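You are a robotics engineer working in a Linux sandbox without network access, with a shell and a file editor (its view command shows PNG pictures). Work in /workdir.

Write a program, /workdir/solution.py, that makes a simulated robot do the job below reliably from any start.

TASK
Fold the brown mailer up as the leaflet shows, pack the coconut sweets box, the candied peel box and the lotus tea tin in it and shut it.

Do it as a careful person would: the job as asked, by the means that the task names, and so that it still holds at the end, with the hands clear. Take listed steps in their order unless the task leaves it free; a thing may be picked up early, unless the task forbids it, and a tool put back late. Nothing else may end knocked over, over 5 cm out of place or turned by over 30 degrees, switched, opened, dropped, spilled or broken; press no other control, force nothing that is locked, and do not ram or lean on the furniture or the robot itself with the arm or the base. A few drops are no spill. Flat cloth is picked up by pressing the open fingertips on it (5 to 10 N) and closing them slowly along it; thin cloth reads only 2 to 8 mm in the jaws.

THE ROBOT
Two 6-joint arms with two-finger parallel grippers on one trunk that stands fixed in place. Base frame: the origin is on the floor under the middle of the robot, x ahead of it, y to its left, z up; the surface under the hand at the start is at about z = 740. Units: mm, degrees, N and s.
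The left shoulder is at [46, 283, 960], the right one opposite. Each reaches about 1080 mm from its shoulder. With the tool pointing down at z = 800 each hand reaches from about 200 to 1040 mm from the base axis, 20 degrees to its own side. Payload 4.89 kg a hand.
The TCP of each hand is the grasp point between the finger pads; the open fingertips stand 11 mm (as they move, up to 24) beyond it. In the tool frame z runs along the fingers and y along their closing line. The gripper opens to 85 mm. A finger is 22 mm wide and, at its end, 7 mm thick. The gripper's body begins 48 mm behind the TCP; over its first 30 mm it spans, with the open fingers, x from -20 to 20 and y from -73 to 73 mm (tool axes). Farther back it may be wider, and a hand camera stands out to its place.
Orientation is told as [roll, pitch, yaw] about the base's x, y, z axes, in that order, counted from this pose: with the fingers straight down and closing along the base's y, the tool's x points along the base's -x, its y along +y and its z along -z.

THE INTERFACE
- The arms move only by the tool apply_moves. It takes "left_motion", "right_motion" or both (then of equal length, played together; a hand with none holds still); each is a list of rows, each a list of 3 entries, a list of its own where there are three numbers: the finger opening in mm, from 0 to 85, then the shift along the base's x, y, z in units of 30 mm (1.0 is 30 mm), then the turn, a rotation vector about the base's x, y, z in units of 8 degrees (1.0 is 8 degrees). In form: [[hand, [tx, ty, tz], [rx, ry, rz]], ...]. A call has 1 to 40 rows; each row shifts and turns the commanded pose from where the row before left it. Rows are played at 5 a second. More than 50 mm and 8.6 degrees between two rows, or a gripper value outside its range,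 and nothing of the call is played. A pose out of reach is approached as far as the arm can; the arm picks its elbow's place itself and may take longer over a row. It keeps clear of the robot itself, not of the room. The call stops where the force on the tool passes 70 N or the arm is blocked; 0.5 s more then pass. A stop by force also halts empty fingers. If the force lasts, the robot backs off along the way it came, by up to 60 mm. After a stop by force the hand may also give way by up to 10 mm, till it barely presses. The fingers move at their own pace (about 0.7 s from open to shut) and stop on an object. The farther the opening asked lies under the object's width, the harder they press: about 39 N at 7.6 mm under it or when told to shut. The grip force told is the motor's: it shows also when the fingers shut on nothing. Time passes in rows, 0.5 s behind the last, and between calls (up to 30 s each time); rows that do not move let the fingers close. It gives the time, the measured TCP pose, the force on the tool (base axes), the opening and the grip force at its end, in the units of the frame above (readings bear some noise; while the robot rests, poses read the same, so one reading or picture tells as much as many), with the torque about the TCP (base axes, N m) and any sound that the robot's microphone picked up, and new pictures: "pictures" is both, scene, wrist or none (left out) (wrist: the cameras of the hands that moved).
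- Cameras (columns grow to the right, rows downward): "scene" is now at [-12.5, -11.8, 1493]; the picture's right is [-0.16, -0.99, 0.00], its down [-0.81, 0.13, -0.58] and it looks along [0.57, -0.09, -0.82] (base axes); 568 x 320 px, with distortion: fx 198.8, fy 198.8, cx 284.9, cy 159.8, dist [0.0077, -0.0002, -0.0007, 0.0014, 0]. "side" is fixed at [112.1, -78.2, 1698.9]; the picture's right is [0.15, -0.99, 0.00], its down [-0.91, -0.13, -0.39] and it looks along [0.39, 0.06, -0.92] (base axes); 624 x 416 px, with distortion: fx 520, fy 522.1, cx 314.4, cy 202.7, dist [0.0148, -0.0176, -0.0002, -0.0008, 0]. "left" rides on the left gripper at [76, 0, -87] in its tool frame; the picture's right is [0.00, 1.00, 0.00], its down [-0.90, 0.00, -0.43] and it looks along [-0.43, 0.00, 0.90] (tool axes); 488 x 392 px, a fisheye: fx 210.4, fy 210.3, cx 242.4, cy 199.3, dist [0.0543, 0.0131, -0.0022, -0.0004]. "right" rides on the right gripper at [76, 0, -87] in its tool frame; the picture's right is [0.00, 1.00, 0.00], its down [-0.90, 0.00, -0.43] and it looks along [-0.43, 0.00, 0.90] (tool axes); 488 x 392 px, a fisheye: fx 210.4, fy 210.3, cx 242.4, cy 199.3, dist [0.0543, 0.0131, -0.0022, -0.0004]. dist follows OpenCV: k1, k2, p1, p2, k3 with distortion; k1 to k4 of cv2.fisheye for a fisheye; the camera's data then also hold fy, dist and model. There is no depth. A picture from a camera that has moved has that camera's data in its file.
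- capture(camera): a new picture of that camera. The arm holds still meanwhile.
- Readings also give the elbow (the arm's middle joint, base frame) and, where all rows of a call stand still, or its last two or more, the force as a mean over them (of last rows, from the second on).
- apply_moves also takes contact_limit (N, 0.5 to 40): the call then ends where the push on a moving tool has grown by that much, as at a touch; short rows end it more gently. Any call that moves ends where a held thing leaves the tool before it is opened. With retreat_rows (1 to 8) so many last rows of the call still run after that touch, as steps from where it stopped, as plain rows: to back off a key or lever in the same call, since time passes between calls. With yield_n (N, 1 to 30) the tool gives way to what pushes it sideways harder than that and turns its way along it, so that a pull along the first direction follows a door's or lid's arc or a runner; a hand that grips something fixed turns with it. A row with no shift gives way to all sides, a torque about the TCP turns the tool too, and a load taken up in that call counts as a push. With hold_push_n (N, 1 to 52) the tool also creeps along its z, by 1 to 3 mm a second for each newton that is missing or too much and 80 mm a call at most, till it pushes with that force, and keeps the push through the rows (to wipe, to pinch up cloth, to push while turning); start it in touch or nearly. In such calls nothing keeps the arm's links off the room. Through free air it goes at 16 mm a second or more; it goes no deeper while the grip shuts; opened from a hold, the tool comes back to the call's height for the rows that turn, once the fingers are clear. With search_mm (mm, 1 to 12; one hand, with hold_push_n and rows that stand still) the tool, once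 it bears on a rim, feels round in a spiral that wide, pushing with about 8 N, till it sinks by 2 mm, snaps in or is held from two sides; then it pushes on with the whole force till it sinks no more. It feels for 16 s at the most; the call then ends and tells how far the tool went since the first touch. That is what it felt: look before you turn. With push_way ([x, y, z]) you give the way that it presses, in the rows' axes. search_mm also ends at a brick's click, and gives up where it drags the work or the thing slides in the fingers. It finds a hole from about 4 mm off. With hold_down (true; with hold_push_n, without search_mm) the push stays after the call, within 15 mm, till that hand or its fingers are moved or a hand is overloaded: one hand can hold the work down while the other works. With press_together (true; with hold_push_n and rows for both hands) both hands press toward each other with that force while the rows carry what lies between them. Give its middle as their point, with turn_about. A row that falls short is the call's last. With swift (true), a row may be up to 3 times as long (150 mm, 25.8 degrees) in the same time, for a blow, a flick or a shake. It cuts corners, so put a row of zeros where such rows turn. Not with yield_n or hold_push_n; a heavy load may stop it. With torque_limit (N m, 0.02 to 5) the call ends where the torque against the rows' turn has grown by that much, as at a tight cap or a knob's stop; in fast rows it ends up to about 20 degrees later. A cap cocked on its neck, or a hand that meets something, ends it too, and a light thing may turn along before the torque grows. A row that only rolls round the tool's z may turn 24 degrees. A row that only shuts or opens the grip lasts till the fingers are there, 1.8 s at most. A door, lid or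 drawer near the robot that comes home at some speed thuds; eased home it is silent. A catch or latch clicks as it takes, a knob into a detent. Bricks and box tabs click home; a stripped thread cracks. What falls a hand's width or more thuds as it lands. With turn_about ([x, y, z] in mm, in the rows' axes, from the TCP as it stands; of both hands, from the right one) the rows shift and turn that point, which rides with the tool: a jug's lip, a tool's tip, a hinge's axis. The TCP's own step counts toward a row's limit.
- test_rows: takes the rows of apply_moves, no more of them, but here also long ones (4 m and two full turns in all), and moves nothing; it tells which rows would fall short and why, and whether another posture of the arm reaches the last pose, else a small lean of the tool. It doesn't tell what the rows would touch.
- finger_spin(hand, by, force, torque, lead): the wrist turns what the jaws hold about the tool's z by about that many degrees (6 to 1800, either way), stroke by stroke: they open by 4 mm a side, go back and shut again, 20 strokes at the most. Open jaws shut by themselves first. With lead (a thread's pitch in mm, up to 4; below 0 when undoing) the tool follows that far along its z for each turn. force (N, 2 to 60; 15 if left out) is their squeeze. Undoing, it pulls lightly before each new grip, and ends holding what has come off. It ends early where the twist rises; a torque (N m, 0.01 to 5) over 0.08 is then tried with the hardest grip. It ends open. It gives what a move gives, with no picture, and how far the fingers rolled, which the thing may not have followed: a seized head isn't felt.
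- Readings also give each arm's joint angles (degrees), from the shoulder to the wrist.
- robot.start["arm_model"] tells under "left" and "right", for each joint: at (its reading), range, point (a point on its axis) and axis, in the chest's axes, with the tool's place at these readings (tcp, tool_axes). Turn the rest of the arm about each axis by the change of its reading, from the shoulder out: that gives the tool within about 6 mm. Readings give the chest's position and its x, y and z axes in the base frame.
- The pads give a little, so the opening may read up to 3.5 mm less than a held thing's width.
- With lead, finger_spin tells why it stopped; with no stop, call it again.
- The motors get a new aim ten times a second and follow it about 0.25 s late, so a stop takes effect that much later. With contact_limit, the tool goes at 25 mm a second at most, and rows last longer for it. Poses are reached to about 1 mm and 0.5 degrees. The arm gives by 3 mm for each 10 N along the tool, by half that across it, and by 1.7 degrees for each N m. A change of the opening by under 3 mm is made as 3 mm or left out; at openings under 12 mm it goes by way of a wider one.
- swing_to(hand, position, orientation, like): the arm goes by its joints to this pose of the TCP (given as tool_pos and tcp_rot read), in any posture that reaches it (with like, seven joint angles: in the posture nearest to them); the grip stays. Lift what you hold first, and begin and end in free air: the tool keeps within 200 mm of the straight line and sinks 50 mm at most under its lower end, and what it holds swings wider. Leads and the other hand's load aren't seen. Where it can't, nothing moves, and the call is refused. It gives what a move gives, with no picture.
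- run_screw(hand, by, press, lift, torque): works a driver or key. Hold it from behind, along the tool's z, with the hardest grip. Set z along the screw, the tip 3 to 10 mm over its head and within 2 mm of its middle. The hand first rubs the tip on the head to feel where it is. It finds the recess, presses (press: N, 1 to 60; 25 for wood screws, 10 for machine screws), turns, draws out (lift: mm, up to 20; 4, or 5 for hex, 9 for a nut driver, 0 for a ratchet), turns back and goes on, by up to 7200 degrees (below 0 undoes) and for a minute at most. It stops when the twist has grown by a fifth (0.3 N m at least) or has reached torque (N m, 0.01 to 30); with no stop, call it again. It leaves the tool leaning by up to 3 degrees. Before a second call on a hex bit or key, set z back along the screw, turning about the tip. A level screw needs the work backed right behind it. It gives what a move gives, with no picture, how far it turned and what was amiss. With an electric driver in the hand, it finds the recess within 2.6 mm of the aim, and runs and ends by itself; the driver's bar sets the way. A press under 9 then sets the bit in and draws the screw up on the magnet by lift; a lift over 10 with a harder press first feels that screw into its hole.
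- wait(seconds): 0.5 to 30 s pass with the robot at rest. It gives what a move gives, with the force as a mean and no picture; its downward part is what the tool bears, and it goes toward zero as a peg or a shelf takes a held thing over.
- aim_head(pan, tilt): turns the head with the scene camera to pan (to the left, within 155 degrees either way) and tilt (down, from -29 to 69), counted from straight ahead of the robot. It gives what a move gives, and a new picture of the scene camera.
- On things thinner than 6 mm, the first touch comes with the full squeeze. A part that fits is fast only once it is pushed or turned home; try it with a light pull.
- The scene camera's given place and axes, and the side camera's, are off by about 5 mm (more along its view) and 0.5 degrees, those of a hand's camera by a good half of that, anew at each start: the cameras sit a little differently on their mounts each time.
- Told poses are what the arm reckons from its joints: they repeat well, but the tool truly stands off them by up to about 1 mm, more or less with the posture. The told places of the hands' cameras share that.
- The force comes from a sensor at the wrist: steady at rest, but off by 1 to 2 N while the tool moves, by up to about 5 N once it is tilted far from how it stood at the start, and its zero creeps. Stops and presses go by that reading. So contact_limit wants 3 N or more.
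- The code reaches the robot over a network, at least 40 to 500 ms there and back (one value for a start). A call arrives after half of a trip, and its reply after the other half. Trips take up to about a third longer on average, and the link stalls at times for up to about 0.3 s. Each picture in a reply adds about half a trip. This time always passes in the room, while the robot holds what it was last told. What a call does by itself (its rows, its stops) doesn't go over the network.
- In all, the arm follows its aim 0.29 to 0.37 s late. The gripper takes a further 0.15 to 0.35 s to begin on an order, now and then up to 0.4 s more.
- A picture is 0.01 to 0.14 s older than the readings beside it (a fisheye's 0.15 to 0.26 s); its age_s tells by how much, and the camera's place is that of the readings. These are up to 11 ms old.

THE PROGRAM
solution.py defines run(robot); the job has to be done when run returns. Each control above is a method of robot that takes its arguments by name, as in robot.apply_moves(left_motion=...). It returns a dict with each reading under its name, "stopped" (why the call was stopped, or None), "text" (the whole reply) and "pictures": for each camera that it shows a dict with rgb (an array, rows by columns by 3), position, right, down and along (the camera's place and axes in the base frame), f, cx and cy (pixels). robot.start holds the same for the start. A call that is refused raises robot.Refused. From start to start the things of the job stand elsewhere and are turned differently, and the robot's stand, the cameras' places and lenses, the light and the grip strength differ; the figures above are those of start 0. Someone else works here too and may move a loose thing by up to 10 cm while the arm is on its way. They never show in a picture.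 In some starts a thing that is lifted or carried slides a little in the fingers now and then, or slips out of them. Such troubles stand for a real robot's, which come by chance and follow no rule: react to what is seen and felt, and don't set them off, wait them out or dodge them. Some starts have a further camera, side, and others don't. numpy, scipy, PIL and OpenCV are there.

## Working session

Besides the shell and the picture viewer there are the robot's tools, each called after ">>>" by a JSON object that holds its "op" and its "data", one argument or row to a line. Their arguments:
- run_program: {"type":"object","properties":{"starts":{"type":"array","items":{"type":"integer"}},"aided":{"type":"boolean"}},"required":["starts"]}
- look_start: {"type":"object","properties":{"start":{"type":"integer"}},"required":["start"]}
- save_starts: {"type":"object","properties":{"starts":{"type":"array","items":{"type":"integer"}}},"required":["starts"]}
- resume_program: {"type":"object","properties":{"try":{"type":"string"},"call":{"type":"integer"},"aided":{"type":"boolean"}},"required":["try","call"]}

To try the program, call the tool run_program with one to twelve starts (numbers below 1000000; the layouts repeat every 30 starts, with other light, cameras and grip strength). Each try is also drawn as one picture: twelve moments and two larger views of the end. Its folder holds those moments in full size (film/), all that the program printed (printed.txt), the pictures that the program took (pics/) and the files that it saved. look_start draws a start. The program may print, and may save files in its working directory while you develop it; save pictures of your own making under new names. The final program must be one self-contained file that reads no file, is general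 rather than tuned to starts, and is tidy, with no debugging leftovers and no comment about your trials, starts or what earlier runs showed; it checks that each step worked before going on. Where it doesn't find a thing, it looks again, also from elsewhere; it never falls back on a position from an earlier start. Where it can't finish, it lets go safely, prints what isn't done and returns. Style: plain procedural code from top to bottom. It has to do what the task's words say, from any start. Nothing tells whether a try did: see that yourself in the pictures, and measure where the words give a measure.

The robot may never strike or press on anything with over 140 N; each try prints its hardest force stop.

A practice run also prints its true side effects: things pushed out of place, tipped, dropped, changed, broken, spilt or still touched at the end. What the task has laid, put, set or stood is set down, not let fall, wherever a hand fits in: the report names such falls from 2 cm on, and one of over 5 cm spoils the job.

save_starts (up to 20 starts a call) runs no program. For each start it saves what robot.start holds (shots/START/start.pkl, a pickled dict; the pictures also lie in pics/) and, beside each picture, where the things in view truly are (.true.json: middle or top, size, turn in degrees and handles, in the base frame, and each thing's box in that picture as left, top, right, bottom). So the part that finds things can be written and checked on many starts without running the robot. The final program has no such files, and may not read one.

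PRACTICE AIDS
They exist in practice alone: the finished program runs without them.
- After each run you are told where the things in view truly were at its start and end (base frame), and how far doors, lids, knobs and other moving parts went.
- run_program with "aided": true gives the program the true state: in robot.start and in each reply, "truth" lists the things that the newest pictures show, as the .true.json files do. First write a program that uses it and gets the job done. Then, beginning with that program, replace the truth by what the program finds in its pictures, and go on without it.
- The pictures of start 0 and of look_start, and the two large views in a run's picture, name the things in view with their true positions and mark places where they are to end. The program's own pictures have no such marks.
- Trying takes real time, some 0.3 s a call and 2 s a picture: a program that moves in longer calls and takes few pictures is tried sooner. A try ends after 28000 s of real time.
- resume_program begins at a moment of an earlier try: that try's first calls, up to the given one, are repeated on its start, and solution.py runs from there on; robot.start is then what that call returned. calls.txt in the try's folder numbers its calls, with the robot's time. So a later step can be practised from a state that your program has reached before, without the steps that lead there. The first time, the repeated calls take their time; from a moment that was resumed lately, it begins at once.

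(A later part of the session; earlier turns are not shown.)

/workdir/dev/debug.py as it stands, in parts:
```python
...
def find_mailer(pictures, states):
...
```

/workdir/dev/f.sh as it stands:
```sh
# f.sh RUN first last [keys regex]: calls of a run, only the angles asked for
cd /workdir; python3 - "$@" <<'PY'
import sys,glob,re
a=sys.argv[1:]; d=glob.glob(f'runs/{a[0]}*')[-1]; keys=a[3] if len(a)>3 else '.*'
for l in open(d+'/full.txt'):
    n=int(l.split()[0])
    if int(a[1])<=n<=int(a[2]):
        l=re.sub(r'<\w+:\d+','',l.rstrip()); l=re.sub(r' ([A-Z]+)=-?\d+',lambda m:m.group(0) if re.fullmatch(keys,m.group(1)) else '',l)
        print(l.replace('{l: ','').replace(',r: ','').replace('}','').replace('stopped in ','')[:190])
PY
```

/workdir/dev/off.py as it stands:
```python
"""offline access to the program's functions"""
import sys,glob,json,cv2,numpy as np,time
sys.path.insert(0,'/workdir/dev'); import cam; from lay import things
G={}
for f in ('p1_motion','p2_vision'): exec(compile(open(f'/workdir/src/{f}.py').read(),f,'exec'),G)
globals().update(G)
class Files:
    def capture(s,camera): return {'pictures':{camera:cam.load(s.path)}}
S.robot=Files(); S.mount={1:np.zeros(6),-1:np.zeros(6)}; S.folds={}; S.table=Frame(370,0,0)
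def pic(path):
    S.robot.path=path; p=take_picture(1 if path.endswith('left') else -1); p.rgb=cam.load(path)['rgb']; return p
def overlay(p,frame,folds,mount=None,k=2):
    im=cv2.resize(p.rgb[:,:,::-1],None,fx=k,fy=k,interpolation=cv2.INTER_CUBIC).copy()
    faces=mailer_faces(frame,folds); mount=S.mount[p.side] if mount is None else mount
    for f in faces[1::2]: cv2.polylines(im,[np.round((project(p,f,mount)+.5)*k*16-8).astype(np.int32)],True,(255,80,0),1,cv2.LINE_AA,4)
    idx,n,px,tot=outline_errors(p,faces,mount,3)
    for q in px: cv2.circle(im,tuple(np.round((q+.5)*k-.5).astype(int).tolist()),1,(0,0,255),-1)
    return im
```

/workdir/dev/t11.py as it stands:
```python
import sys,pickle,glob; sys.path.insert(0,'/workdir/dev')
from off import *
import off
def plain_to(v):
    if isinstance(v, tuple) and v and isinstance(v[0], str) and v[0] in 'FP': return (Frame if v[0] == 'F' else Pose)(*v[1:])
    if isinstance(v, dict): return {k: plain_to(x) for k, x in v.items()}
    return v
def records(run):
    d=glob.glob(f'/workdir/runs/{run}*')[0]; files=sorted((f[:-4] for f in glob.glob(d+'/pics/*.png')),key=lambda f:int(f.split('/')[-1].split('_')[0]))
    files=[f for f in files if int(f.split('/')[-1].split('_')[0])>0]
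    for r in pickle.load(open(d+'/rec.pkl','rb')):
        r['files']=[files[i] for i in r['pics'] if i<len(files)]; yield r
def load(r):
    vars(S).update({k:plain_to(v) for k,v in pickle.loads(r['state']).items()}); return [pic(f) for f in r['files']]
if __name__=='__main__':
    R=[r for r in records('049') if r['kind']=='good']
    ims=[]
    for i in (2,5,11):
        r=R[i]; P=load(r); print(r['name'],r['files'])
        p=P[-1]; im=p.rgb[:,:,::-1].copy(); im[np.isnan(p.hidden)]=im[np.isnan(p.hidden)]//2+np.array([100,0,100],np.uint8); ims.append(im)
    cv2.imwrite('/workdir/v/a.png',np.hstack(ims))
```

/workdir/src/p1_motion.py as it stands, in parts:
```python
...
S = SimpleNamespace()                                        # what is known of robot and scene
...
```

```bash
cd /workdir && sed -n '/STAGE 4/,$p' runs/060_start56/log.txt | cut -c1-190 | head -50; echo; sed -n '/STAGE 8/,/STAGE 10/p' runs/057_start56/log.txt | cut -c1-190
```

```text
STAGE 4 fold in the right ears call 101 t=169.4
  look 108 hold_at sh0.85 moved(0.4,1.2,0.1) err(1.0,0.1,0.4) 
  look 119 ears_are_in sh0.90 moved(-0.3,-0.4,0.1) err(0.6,-0.3,0.5) RBE=85 RFE=85/82
STAGE 5 fold in the left ears call 119 t=215.8
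  look 124 hold_at sh0.92 moved(0.2,0.2,0.0) err(0.8,-0.1,0.5) 
  look 131 hold_at sh0.90 moved(1.0,-0.6,0.2) err(0.9,0.3,0.4) 
  look 142 ears_are_in sh0.90 moved(-0.4,-0.4,-0.0) err(0.5,-0.1,0.4) LBE=85 LFE=85/82
STAGE 6 raise the left side wall call 142 t=269.6
  look 152 side_wall_is_raised sh0.91 moved(0.3,0.8,-0.1) err(0.8,0.7,0.3) LOW=50 LWT=40 LIW=8
STAGE 7 lock the left side wall call 152 t=290.4
  look 179 side_wall_is_locked sh0.93 moved(-0.0,0.2,0.1) err(0.8,-0.1,0.4) LOW=90 LWT=90 LIW=90 FW=90/90 BW=90/88 LBE=90 LFE=90/89
STAGE 8 raise the right side wall call 179 t=341.3
  look 184 hold_at sh0.95 moved(-0.4,0.3,-0.0) err(0.4,0.2,0.4) 
  look 191 hold_at sh0.86 moved(1.4,0.2,0.2) err(0.9,0.1,0.5) 
  look 201 side_wall_is_raised sh0.84 moved(1.1,-2.1,-0.6) err(1.0,1.0,-0.1) ROW=5 RWT=0 RIW=8
RETRY side_wall_is_raised (-1,) 201 BW=88 FW=90 LBE=89 LFE=89 LIW=92 LOW=90 LWT=88 RFE=82 box[-1,-1],0
  look 211 side_wall_is_raised sh0.69 moved(-0.2,-10.9,0.7) err(0.8,-10.9,0.6) ROW=50 RWT=40 RIW=8
STAGE 9 lock the right side wall call 211 t=401.9
  look 216 hold_at sh0.60 moved(0.3,-1.0,0.3) err(0.8,-11.1,0.5) 
  look 219 hold_at sh0.72 moved(0.2,-1.0,0.3) err(0.7,-11.1,0.5) 
    227 t426 lock_side_wall:842 {l: [4,-1,11],r: [-5,16,45]} g3.2,48.7 FW=92 LFE=89 LIW=92 LOW=90 LWT=88 RBE=111 RFE=112 RIW=116 ROW=78 RWT=4 box[-1,11],-1 
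    228 t428 lock_side_wall:844 {l: [5,-4,10],r: [-5,25,50]} g3.2,48.7 FW=91 LFE=89 LIW=92 LOW=90 LWT=88 RBE=108 RFE=108 RIW=116 ROW=77 RWT=5 box[-1,11],-1 
    229 t429 lock_side_wall:844 {l: [4,-10,12],r: [-6,31,48]} g3.2,48.4 FW=91 LFE=89 LIW=92 LOW=90 LWT=88 RBE=105 RFE=105 RIW=117 ROW=77 RWT=5 box[-1,10],-1 
    230 t431 lock_side_wall:844 {l: [4,-17,12],r: [-5,35,43]} g3.2,48.4 FW=91 LFE=89 LIW=92 LOW=90 LWT=88 RBE=104 RFE=104 RIW=117 ROW=78 RWT=5 box[0,7],-1 
    231 t432 lock_side_wall:844 {l: [5,-18,11],r: [-5,36,42]} g3.2,48.1 FW=91 LFE=89 LIW=92 LOW=90 LWT=88 RBE=104 RFE=103 RIW=117 ROW=78 RWT=5 box[0,7],-1 
While trying to lock the right side wall: the double wall is not in the jaws.
    232 t434 let_go:177 {l: [5,-20,11],r: [-4,39,40]} g3.2,47.3 FW=91 LFE=89 LIW=92 LOW=90 LWT=88 RBE=103 RFE=102 RIW=118 ROW=79 RWT=5 box[0,6],-1 
    233 t438 let_go:185 {l: [-1,-1,0],r: [0,15,37]} g14.8,46.4 FW=92 LFE=89 LIW=92 LOW=90 LWT=88 RBE=101 RFE=101 RIW=122 ROW=82 RWT=3 box[2,-4],-2 
    234 t439 let_go:183 {l: [-1,-1,0],r: [0,0,1]} g14.8,36.5 FW=91 LFE=89 LIW=92 LOW=90 LWT=88 RBE=89 RFE=89 RIW=120 ROW=85 RWT=13 box[1,-3],-1 STOP stopped in row 2 (right hand): the force 
  look 241 side_wall_is_locked sh0.83 moved(1.7,18.1,-0.2) err(0.3,0.1,0.3) ROW=45 RWT=65/9 RIW=10/73
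RETRY side_wall_is_locked (-1,) 241 LBE=89 LFE=89 LIW=92 LOW=90 LWT=88 RIW=73 RWT=9 box[0,0],-0
  look 248 hold_at sh0.74 moved(1.6,-2.4,0.3) err(0.1,-2.4,0.5) 
While trying to lock the right side wall: the double wall is not in the jaws.
    263 t486 let_go:183 {l: [-1,0,0],r: [1,1,0]} g14.8,51.9 FW=91 LFE=89 LIW=92 LOW=90 LWT=87 RBE=89 RFE=89 RIW=123 ROW=79 box[-1,-10],0 STOP stopped in row 2 (right hand): the force on the 
  look 270 side_wall_is_locked sh0.87 moved(-1.9,10.1,-0.2) err(0.1,-0.3,0.3) ROW=45 RWT=65/7 RIW=10/72
RETRY side_wall_is_locked (-1,) 270 LBE=89 LFE=89 LIW=92 LOW=90 LWT=87 RIW=72 RWT=7 box[0,0],-0
  look 277 hold_at sh0.70 moved(0.2,-2.3,0.8) err(0.7,-2.4,0.0) 
While trying to lock the right side wall: the double wall is not in the jaws.
    292 t532 let_go:183 {l: [-1,0,0],r: [1,0,0]} g14.8,53.6 FW=90 LFE=89 LIW=92 LOW=90 LWT=87 RBE=88 RFE=88 RIW=120 ROW=76 box[-1,-10],-0 STOP stopped in row 2 (right hand): the force on the
  look 299 side_wall_is_locked sh0.86 moved(-1.3,8.6,-0.2) err(0.3,0.2,-0.2) ROW=45 RWT=65/6 RIW=10/72
RETRY side_wall_is_locked (-1,) 299 LBE=89 LFE=89 LIW=92 LOW=90 LWT=87 RIW=72 RWT=6 box[0,0],0
  look 306 hold_at sh0.74 moved(-0.1,-2.0,0.5) err(0.5,-2.0,0.8) 
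While trying to lock the right side wall: the double wall is not in the jaws.
    322 t589 let_go:183 {l: [-1,0,0],r: [1,0,0]} g14.8,54.8 FW=90 LFE=89 LIW=92 LOW=90 LWT=87 RBE=88 RFE=88 RIW=95 ROW=68 RWT=6 box[-1,4],0 STOP stopped in row 2 (right hand): the force on t
  look 329 side_wall_is_locked sh0.86 moved(-1.6,10.0,-0.0) err(0.7,-0.1,0.7) ROW=45 RWT=65/6 RIW=10/73
RETRY side_wall_is_locked (-1,) 329 LBE=89 LFE=89 LIW=92 LOW=90 LWT=87 RIW=73 RWT=6 box[-1,0],-1
  look 336 hold_at sh0.75 moved(0.2,-2.1,0.6) err(-0.3,-2.2,0.8) 
While trying to lock the right side wall: the double wall is not in the jaws.
  look 358 side_wall_is_locked sh0.86 moved(0.2,9.3,-2.2) err(0.8,0.2,0.6) ROW=45 RWT=50/24 RIW=60/77
RETRY side_wall_is_locked (-1,) 358 LBE=89 LFE=89 LIW=92 LOW=90 LWT=87 RIW=77 RWT=24 box[-1,0],-1

STAGE 8 raise the right side wall call 168 t=328.3
  look 173 hold_at sh0.94 moved(-0.2,0.4,-0.1) err(0.1,0.1,0.5) 
  look 180 hold_at sh0.88 moved(0.5,0.2,0.1) err(0.1,0.1,0.4) 
  look 190 side_wall_is_raised sh0.88 moved(1.3,-2.6,-0.2) err(0.5,0.5,0.2) ROW=0 RWT=0 RIW=8
RETRY side_wall_is_raised (-1,) 190 BW=88 FW=90 LBE=89 LFE=89 LIW=89 LOW=90 LWT=90 RFE=81 box[0,0],-0
  look 200 side_wall_is_raised sh0.80 moved(-0.0,0.3,0.5) err(0.4,0.8,0.7) ROW=50 RWT=30 RIW=8
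STAGE 9 lock the right side wall call 200 t=388.4
  look 221 side_wall_is_locked sh0.85 moved(-0.4,-0.7,0.0) err(1.0,0.1,0.7) ROW=90 RWT=90 RIW=90 FW=90/90 BW=90/89 RBE=90 RFE=90/89
STAGE 10 place the mailer for packing call 221 t=423.7
```

```bash
cd /workdir && sh dev/f.sh 060_start56 188 222 'R..|FW'; echo; sh dev/f.sh 060_start56 142 152 'L..|FW'; grep -n "table" runs/060_start56/log.txt
```

```text
188 t358 hold_at:634 [-1,0,1][0,1,0] g2.9,60.0 FW=90 RBE=81 RFE=82 box[0,0],-0
189 t359 inspect:525 [-1,-1,1][0,0,0] g2.9,60.0 FW=90 RFE=82 box[0,0],-0
190 t360 inspect:526 [-1,-1,1][0,0,0] g2.9,60.0 FW=90 RFE=82 box[0,0],-0
192 t362 raise_side_wall:814 [-2,0,3][0,1,-1] g2.9,29.9 FW=90 box[0,3],-0
193 t364 raise_side_wall:815 [-2,0,4][0,1,0] g2.9,29.9 FW=90 box[0,3],-0
194 t366 raise_side_wall:816 [-1,6,17][0,1,-1] g2.9,29.9 FW=90 RBE=81 RFE=82 box[0,-2],-0
195 t369 raise_side_wall:818 [-1,5,17][0,0,0] g2.9,29.9 FW=90 RBE=81 RFE=82 box[0,-2],-0
196 t372 raise_side_wall:819 [-1,5,18][1,1,0] g2.9,29.9 FW=90 RBE=81 RFE=82 box[0,-2],-0
197 t376 raise_side_wall:820 [0,4,17][1,1,0] g2.9,29.9 FW=90 RBE=81 RFE=82 box[0,-3],-0
198 t378 raise_side_wall:821 [0,3,16][0,1,-1] g2.9,29.9 FW=90 RBE=81 box[0,-3],-0
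199 t380 inspect:525 [0,2,16][0,1,0] g2.9,60.0 FW=90 RFE=82 box[0,-3],-0
200 t381 inspect:526 [0,3,17][0,0,0] g2.9,60.0 FW=90 RFE=82 box[0,-3],-0
202 t383 raise_side_wall:814 [0,-4,13][-1,1,-1] g2.9,29.9 FW=90 box[-1,0],0
203 t385 raise_side_wall:815 [0,-3,12][0,1,-1] g2.9,29.9 FW=90 box[-1,1],0
204 t386 raise_side_wall:816 [-3,15,15][0,-10,7] g2.9,31.6 FW=90 RFE=82 RIW=28 RWT=17 box[-1,4],0
205 t390 raise_side_wall:818 [-3,6,16][0,0,0] g2.9,29.9 FW=90 RFE=87 RIW=44 RWT=18 box[-1,1],0
206 t393 raise_side_wall:819 [-2,6,17][1,0,2] g2.9,29.9 FW=90 RBE=88 RFE=88 RIW=87 RWT=21 box[-1,1],0
207 t396 raise_side_wall:820 [0,3,14][0,0,2] g2.9,29.9 FW=90 RBE=88 RFE=88 RIW=88 RWT=20 box[0,1],0
208 t399 raise_side_wall:821 [-1,4,15][0,1,-1] g2.9,29.9 FW=90 RIW=49 RWT=8 box[-1,1],0
209 t401 inspect:525 [-1,2,14][0,0,0] g2.9,60.0 FW=90 RFE=85 box[-1,1],0
210 t402 inspect:526 [-1,2,15][0,1,0] g2.9,60.0 FW=90 RFE=85 box[-1,0],0
212 t405 hold_at:633 [0,-2,13][1,1,0] g2.9,60.0 FW=90 RFE=85 box[1,10],-0
213 t406 hold_at:634 [-1,-4,14][1,0,0] g2.9,60.0 FW=90 RFE=85 box[0,10],-0
214 t407 inspect:525 [-1,-2,15][0,0,0] g2.9,60.0 FW=90 RFE=85 box[0,10],-0
215 t408 inspect:526 [-1,-2,13][0,0,0] g2.9,60.0 FW=90 RFE=85 box[0,10],-0
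217 t410 inspect:525 [0,-2,13][0,0,0] g2.9,60.0 FW=90 RFE=85 box[0,10],-0
218 t412 inspect:526 [0,-2,14][0,0,0] g2.9,60.0 FW=90 RFE=85 box[0,10],-0
220 t415 lock_side_wall:837 [-1,0,15][0,2,-1] g2.9,60.0 FW=90 RIW=49 ROW=40 RWT=8 box[-1,11],-1
221 t418 lock_side_wall:838 [-1,0,12][0,1,-2] g2.9,57.1 FW=90 RBE=87 RFE=88 RIW=64 ROW=68 RWT=12 box[-1,11],-1
222 t419 lock_side_wall:842 [0,0,12][0,1,-1] g2.9,57.1 FW=90 RBE=87 RFE=88 RIW=78 ROW=68 RWT=15 box[-1,11],-1

143 t272 raise_side_wall:814 [-1,-1,1][0,1,0] g30.4,2.9 FW=90 box[-1,-1],-0
144 t273 raise_side_wall:815 [-1,0,1][-1,2,-1] g30.4,2.9 FW=90 LBE=80 LFE=82 box[-1,-1],-0
145 t275 raise_side_wall:816 [-1,2,0][0,-2,0] g30.7,2.9 FW=90 LBE=80 LFE=82 LIW=10 LOW=18 LWT=11 box[-1,0],-0
146 t278 raise_side_wall:818 [-1,1,0][0,0,-1] g30.4,2.9 FW=89 LBE=88 LFE=89 LIW=6 LOW=86 LWT=6 box[-1,0],-0
147 t281 raise_side_wall:819 [0,2,2][-1,0,-1] g30.4,2.9 FW=90 LBE=90 LFE=90 LIW=32 LOW=90 LWT=61 box[-1,0],-0
148 t285 raise_side_wall:820 [-1,1,2][0,0,-1] g30.4,2.9 FW=90 LBE=91 LFE=90 LIW=32 LOW=90 LWT=61 box[-1,0],-0
149 t288 raise_side_wall:821 [-1,-1,1][0,0,0] g30.4,2.9 FW=89 LBE=80 LIW=15 LOW=50 LWT=33 box[0,1],-0
150 t289 inspect:525 [0,1,0][0,0,-1] g60.3,2.9 FW=90 LFE=86 box[-1,0],-0
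151 t290 inspect:526 [0,0,0][0,0,0] g60.3,2.9 FW=90 LFE=86 box[-1,0],-0
6:  table [402.8, -49.6, 0.2] blank [512.2, -62.1, -14.9] 3
```

```bash
cd /workdir && cat > dev/t20.py <<'EOF'
import sys; sys.path.insert(0,'/workdir/dev')
from t11 import *
R=[r for r in records('060_start56') if r['kind']=='mailer']
ims=[]
for i,r in enumerate(R):
    if 'side_wall_is_raised' in r['where'] and i>10:
        P=load(r); fit,state=find_mailer(P,r['states']); print(i,r['files'],fit.share,state,fit.frame,S.frame)
        ims.append(overlay(P[0],fit.frame,fit.folds))
cv2.imwrite('/workdir/v/a.png',np.hstack(ims))
EOF
python3 dev/t20.py
```

```text
Traceback (most recent call last):
  File "/workdir/dev/t20.py", line 9, in <module>
    cv2.imwrite('/workdir/v/a.png',np.hstack(ims))
                                   ~~~~~~~~~^^^^^
ValueError: need at least one array to concatenate
```

View /workdir/v/a.png

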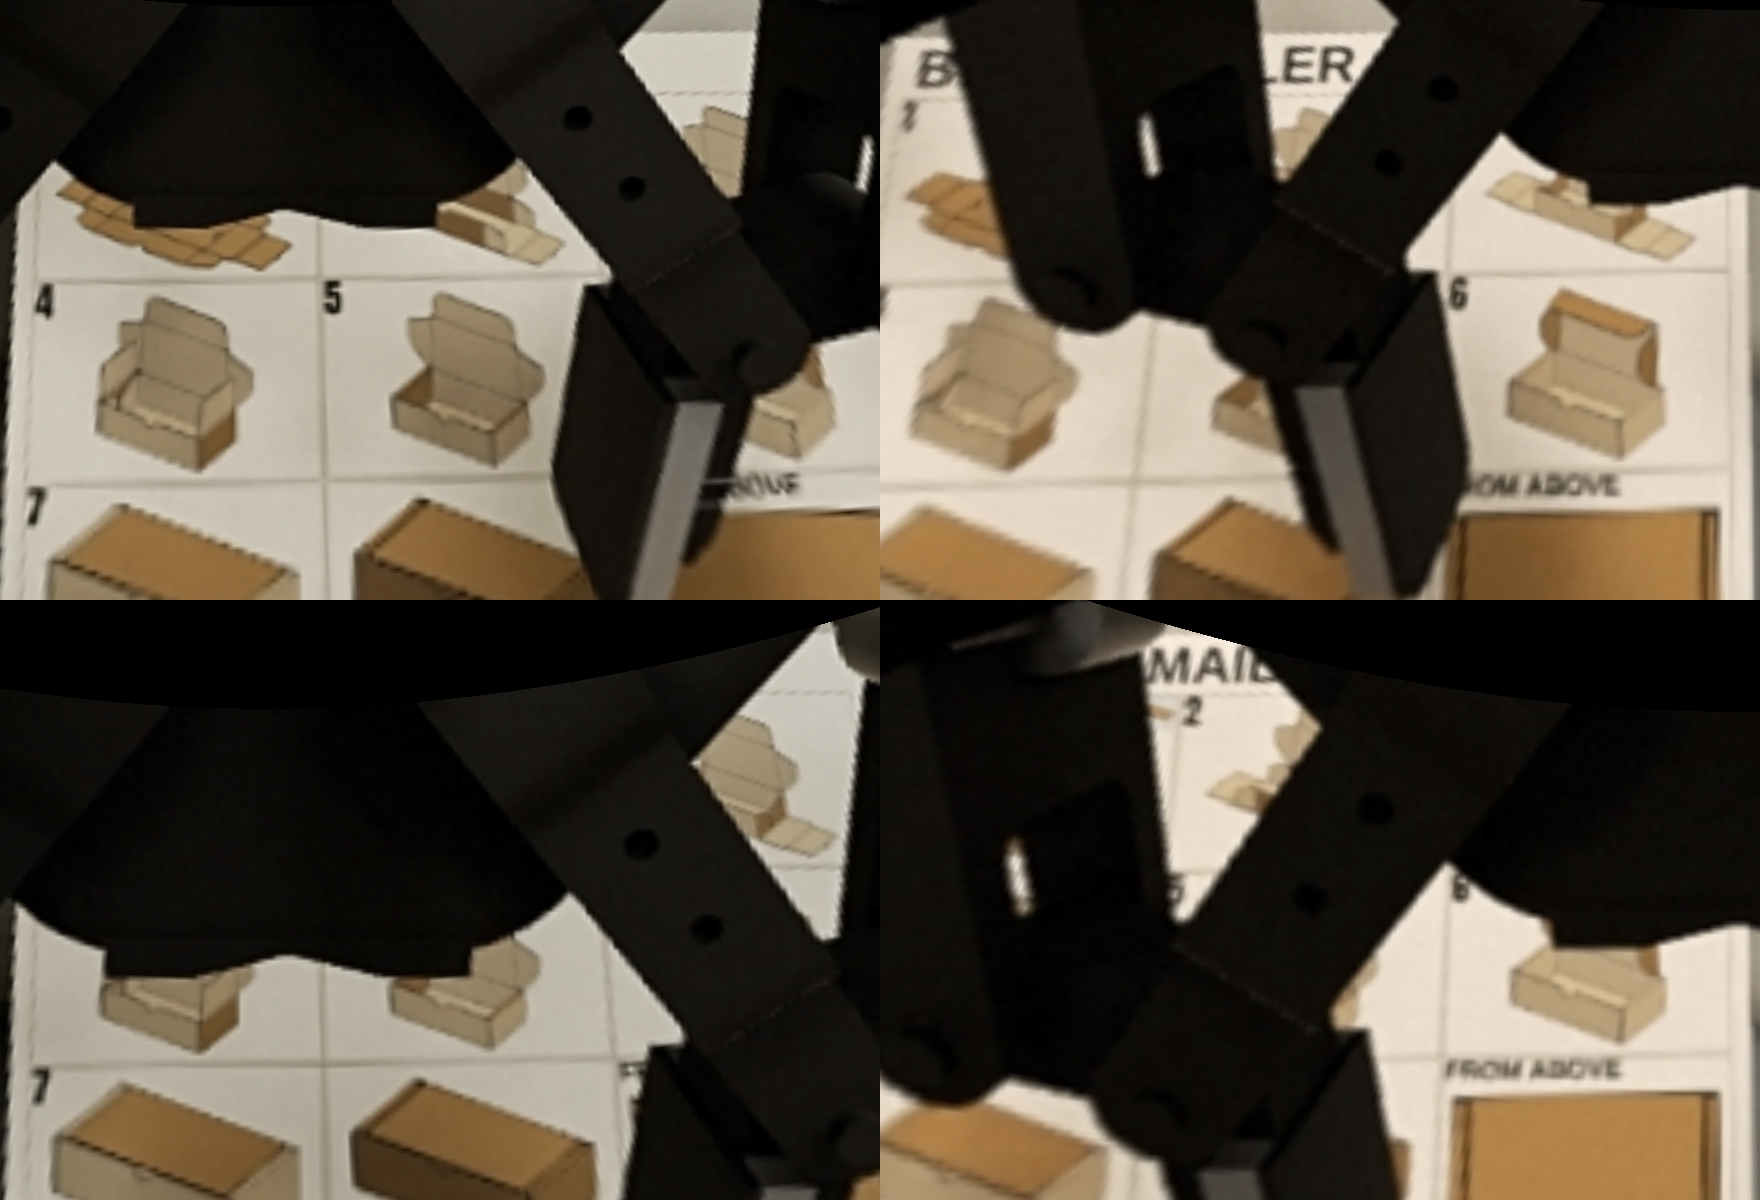

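```bash
cd /workdir && cat > dev/t20.py <<'EOF'
import sys; sys.path.insert(0,'/workdir/dev')
from t11 import *
rows=[]
for run in ('060_start54','060_start60','058_start64'):
    R=[r for r in records(run) if r['kind']=='mailer']
    r=R[-1]; P=load(r); fit,state=find_mailer(P,r['states']); print(run,round(fit.share,2),state,{k:round(fit.folds[k]) for k in ('lid','tuck',('wing',1),('wing',-1))})
    rows.append(np.vstack([overlay(p,fit.frame,fit.folds,k=3)[150:650,(650 if p.side==-1 else 200):][:,:600] for p in P]))
cv2.imwrite('/workdir/v/a.png',np.hstack(rows))
EOF
python3 dev/t20.py; sh dev/f.sh 060_start54 343 361 'L|TF'
```

```text
060_start54 0.98 {'lid': 90, 'tuck': 90} {'lid': 90, 'tuck': 90, ('wing', 1): 95, ('wing', -1): 100}
060_start60 0.9 {'lid': 90, 'tuck': 90} {'lid': 90, 'tuck': 90, ('wing', 1): 95, ('wing', -1): 95}
058_start64 0.99 {'lid': 90, 'tuck': 90} {'lid': 90, 'tuck': 86, ('wing', 1): 95, ('wing', -1): 95}
345 t690 shut_lid:946 [1,-1,1][0,0,-1] g46.1,0.0 L=-3 TF=57 box[-1,0],0
346 t692 shut_lid:948 [1,-1,1][-1,0,1] g46.1,0.0 L=-3 TF=57 box[-1,0],0 STOP row 8 (right hand): the force on the tool changed by as much as
347 t693 shut_lid:949 [1,-1,1][-2,-1,7] g46.1,0.0 L=-3 TF=57 box[-1,0],0
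348 t697 shut_lid:950 [0,-1,5][-2,-1,7] g46.4,0.0 TF=116 box[-1,0],0
349 t701 shut_lid:951 [4,-1,3][-3,-1,7] g47.5,0.0 L=49 TF=117 box[-1,0],0
350 t704 shut_lid:952 [8,0,10][-4,-1,8] g74.5,0.0 L=46 TF=111 box[-2,1],0
351 t706 shut_lid:954 [3,-2,9][-4,-1,7] g73.4,0.0 L=66 TF=119 box[-2,1],0
352 t710 shut_lid:955 [2,-1,4][-1,0,-1] g73.1,0.0 L=71 TF=103 box[1,0],5
353 t713 shut_lid:956 [3,-1,6][-1,0,-1] g75.6,0.0 L=79 TF=99 box[-15,0],6
354 t715 shut_lid:957 [3,-1,10][-1,0,-1] g76.0,0.0 L=79 TF=99 box[-16,0],6
355 t724 shut_lid:958 [3,-1,10][-1,0,-1] g76.0,0.0 L=79 TF=99 box[-16,0],6
356 t726 shut_lid:959 [0,-1,2][-1,0,-1] g72.4,0.0 L=79 TF=99 box[-16,0],6 STOP row 4 (left hand): the held thing left the tool; the commanded p
357 t729 shut_lid:959 [1,-1,0][-1,0,-1] g71.3,0.0 L=79 TF=99 box[-16,0],6
358 t732 inspect:525 [1,-1,1][-1,-1,-1] g60.1,60.8 box[-16,0],6
359 t734 inspect:526 [1,-1,1][0,-1,-1] g60.1,60.8 box[-16,0],6
```

View /workdir/v/a.png

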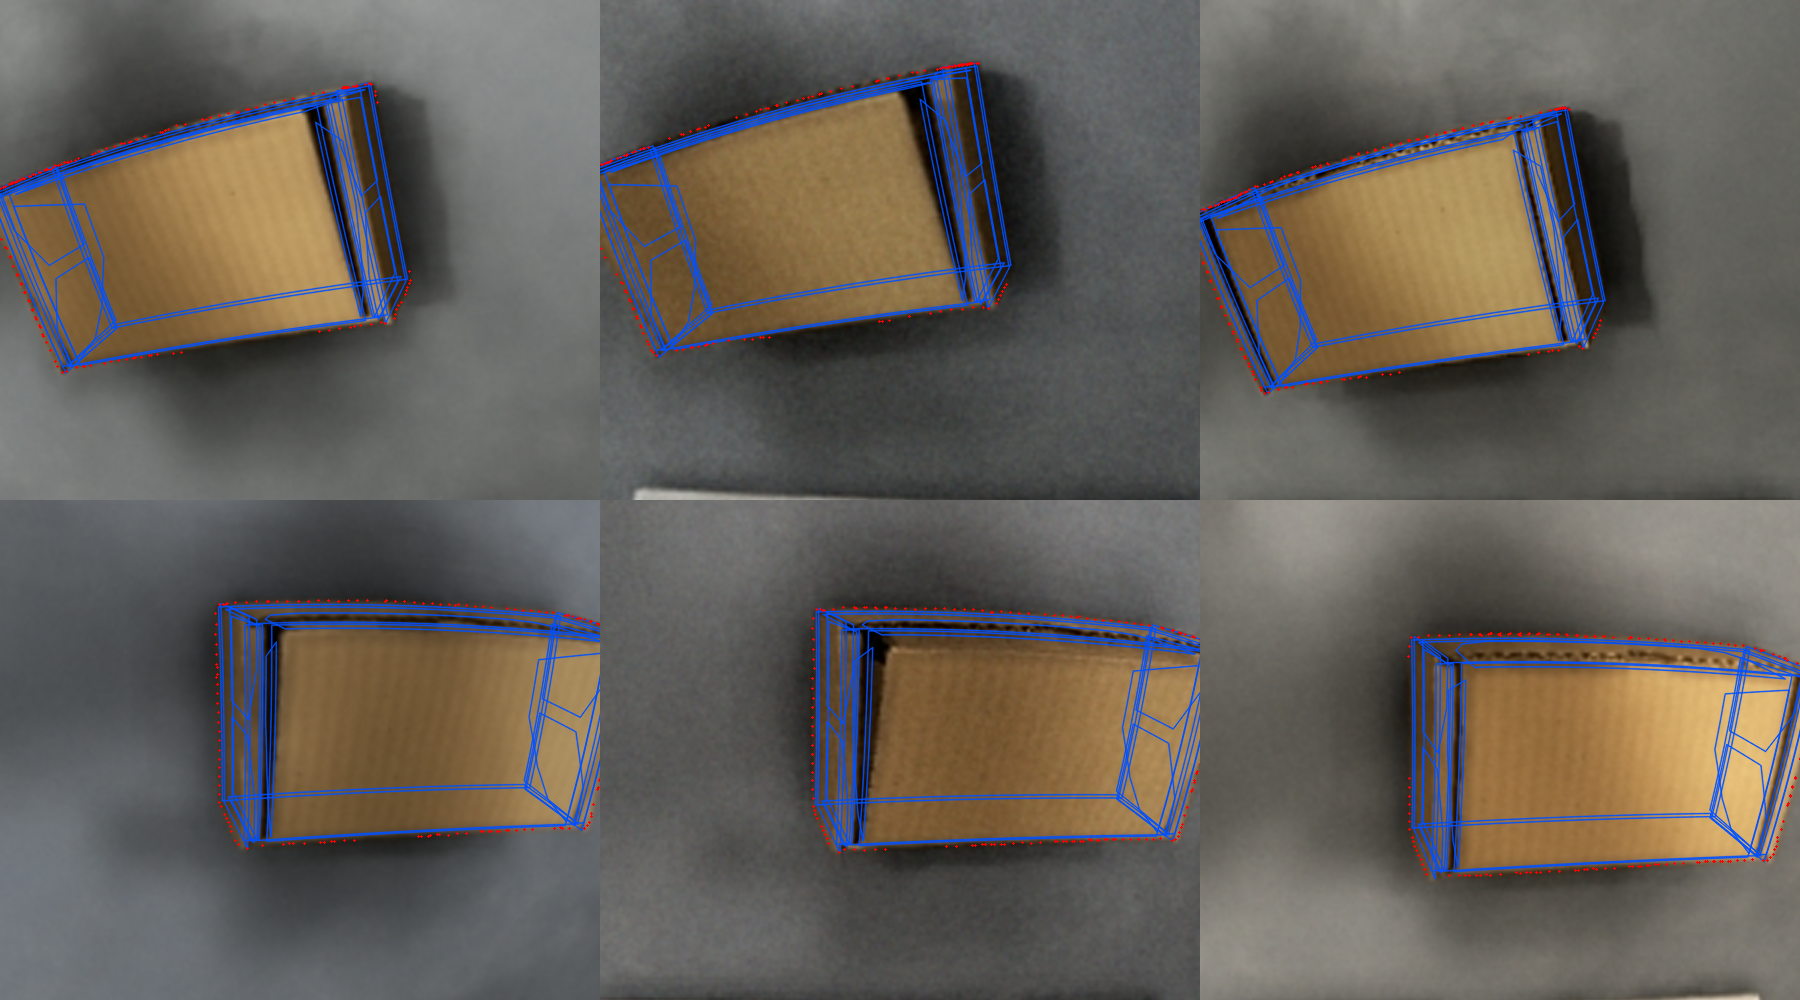

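```bash
cd /workdir && wc -l src/*.py && cat src/p1_motion.py
```

```text
  188 src/p1_motion.py
  387 src/p2_vision.py
  390 src/p3_steps.py
  233 src/p4_goods.py
   59 src/p5_run.py
 1257 total
"""Fold the brown mailer, pack the three goods in it and shut it.

Most poses are given in the mailer's frame: the origin lies on the table under the middle
of its base, u points to the lid, v to the left and z up. A side is +1 (left) or -1 (right).
"""
from collections import namedtuple
from contextlib import suppress
from types import SimpleNamespace

import cv2
import numpy as np
from scipy.spatial.transform import Rotation

LEFT, RIGHT = 1, -1
HAND = {LEFT: 'left', RIGHT: 'right'}
DOWN = np.diag([-1.0, 1.0, -1.0])       # tool axes with the fingers straight down
TABLE_Z = 740.0

Pose = namedtuple('Pose', 'p R gap rows', defaults=(1,))     # TCP, tool axes, opening, least rows
Frame = namedtuple('Frame', 'x y turn')                      # a place on the table, base frame
S = SimpleNamespace()                                        # what is known of robot and scene


class Trouble(Exception):
    """A step did not work out."""


def require(done, what):
    if not done:
        raise Trouble(what)


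# ---------------------------------------------------------------- frames and poses

def rot(axis, degrees):
    return Rotation.from_euler(axis, degrees, degrees=True).as_matrix()


def cos_sin(degrees):
    return np.cos(np.radians(degrees)), np.sin(np.radians(degrees))


def wrap(degrees, period=360):
    return (degrees + period / 2) % period - period / 2


def to_base(points, frame):
    return np.asarray(points, float) @ rot('z', frame.turn).T + [frame.x, frame.y, TABLE_Z]


def to_frame(points, frame):
    return (np.asarray(points, float) - [frame.x, frame.y, TABLE_Z]) @ rot('z', frame.turn)


def on_table(depth, left):
    """The frame that far behind the table's front edge and left of the work place's middle."""
    return Frame(*to_base((depth, left, 0), S.table)[:2], S.table.turn)


def axes(back=0, left=0, yaw=0):
    """Tool axes for a hand that is turned by yaw and leans back (+u) and to the left (+v)."""
    return rot('y', back) @ rot('x', -left) @ rot('z', yaw) @ DOWN


def finger_reach(gap):
    """How far the fingertips stand beyond the TCP at this opening."""
    return np.sqrt(57.5 ** 2 - (gap / 2 - 5.7) ** 2) - 33


def tip(point, R, gap=0, edge=(0, 0), rows=1):
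    """The pose that puts a point of the fingertips' plane (tool x, y) at the given point."""
    return Pose(np.asarray(point, float) - R @ [*edge, finger_reach(gap)], R, gap, rows)


def shifted(pose, du=0, dv=0, dz=0, gap=None, rows=1):
    return Pose(pose.p + [du, dv, dz], pose.R, pose.gap if gap is None else gap, rows)


def here(side):
    """The pose that this hand was last sent to."""
    aim = S.aim[side]
    return Pose(to_frame(aim.p, S.frame), rot('z', -S.frame.turn) @ aim.R, aim.gap)


def raised(side, z):
    return shifted(here(side), dz=max(0, z - here(side).p[2]))


# ---------------------------------------------------------------- moving

def reading(side, name):
    return np.array(S.reply[f'{HAND[side]}_{name}'], float)


def measured_pose(side, gap):
    return Pose(reading(side, 'tool_pos'), rot('xyz', reading(side, 'tcp_rot')) @ DOWN, gap)


def turn_between(a, b):
    return Rotation.from_matrix(b.R @ a.R.T).as_rotvec(degrees=True)


def subdivide(start, goal, step, turn):
    """Even rows from one set of poses to the next, for all moving hands together."""
    count = max(max(goal[s].rows, np.linalg.norm(goal[s].p - start[s].p) / step,
                    np.linalg.norm(turn_between(start[s], goal[s])) / turn) for s in goal)
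    count = int(np.ceil(count - 1e-6))
    return [{s: Pose(start[s].p + (goal[s].p - start[s].p) * k / count,
                     Rotation.from_rotvec(turn_between(start[s], goal[s]) * k / count,
                                          degrees=True).as_matrix() @ start[s].R, goal[s].gap)
             for s in goal} for k in range(1, count + 1)]


def move(ways, step=45, turn=8.4, carrying=False, **options):
    """Send the hands through their poses ({side: pose or poses}), step mm a row at most.

    Returns False where a touch (with contact_limit) or the loss of a carried thing ended it.
    """
    ways = {s: [way] if isinstance(way, Pose) else way for s, way in ways.items()}
    path, last = [], dict(S.aim)
    for i in range(max(map(len, ways.values()))):
        goal = {s: way[i] if i < len(way) else way[-1]._replace(rows=1) for s, way in ways.items()}
        goal = {s: w._replace(p=to_base(w.p, S.frame), R=rot('z', S.frame.turn) @ w.R)
                for s, w in goal.items()}
        path += subdivide(last, goal, step, turn)
        last = goal
    while path:
        path[:1] = subdivide(S.aim, path[0], 49, 8.5)
        rows = {f'{HAND[s]}_motion': [] for s in ways}
        for poses in path[:40]:
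            for s, pose in poses.items():
                rows[f'{HAND[s]}_motion'].append([float(pose.gap), ((pose.p - S.aim[s].p) / 30).tolist(),
                                                  (turn_between(S.aim[s], pose) / 8).tolist()])
                S.aim[s] = pose
        S.reply = S.robot.apply_moves(**rows, **options)
        S.clicked |= 'click' in S.reply['text']
        why = S.reply['stopped']
        for s in ways:
            if why or f'{HAND[s]} hand out of reach' in S.reply['text']:
                S.aim[s] = measured_pose(s, S.aim[s].gap)
        if not why:
            path = path[40:]
        elif 'left the tool' in why and not carrying:      # two fingertips lifted off the card
            path = path[min(int(why.split('row ')[1].split()[0]), len(path)) - 1:]
        elif 'left the tool' in why or 'contact_limit' in options:
            return False
        else:
            raise Trouble(f'a move was stopped ({why})')
    return True


def wait(seconds):
    S.reply = S.robot.wait(seconds=seconds)


def set_gap(side, gap):
    """Open or shut the fingers on the spot; returns the opening that they reach."""
    move({side: shifted(here(side), gap=gap, rows=2)})
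    return float(reading(side, 'finger_gap'))


def press(touching, force):
    """Lower the hands from just above these touching poses till each presses with that force."""
    move({s: shifted(pose, dz=8) for s, pose in touching.items()}, step=25)
    unloaded = {s: reading(s, 'contact_force')[2] for s in touching}
    move({s: shifted(pose, dz=-force / 2.3) for s, pose in touching.items()}, step=6)
    for _ in range(4):
        missing = {s: force + unloaded[s] - reading(s, 'contact_force')[2] for s in touching}
        if max(map(abs, missing.values())) < 1.5:
            return
        move({s: shifted(here(s), dz=np.clip(-missing[s] / 2.6, -2, 3)) for s in touching})
    require(max(missing.values()) < force / 2, 'the fingers found nothing to press on')


def let_go():
    """Set down a good that is held, open the fingers that pinch card and draw both hands back."""
    wait(1)
    for side in HAND:
        S.aim[side] = measured_pose(side, S.aim[side].gap)
        gap = float(reading(side, 'finger_gap'))
        if gap > here(side).gap + 15:
            above_table = here(side).p[2] - finger_reach(gap)
            move({side: shifted(here(side), dz=-above_table)}, step=5, carrying=True, contact_limit=6)
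        if gap > here(side).gap + 1.5:
            set_gap(side, min(gap + 12, 85))
    move({s: shifted(here(s), *(-60 * here(s).R[:, 2])) for s in HAND}, step=12)
    move({s: raised(s, 230) for s in HAND}, step=25)
    S.holder = None
```

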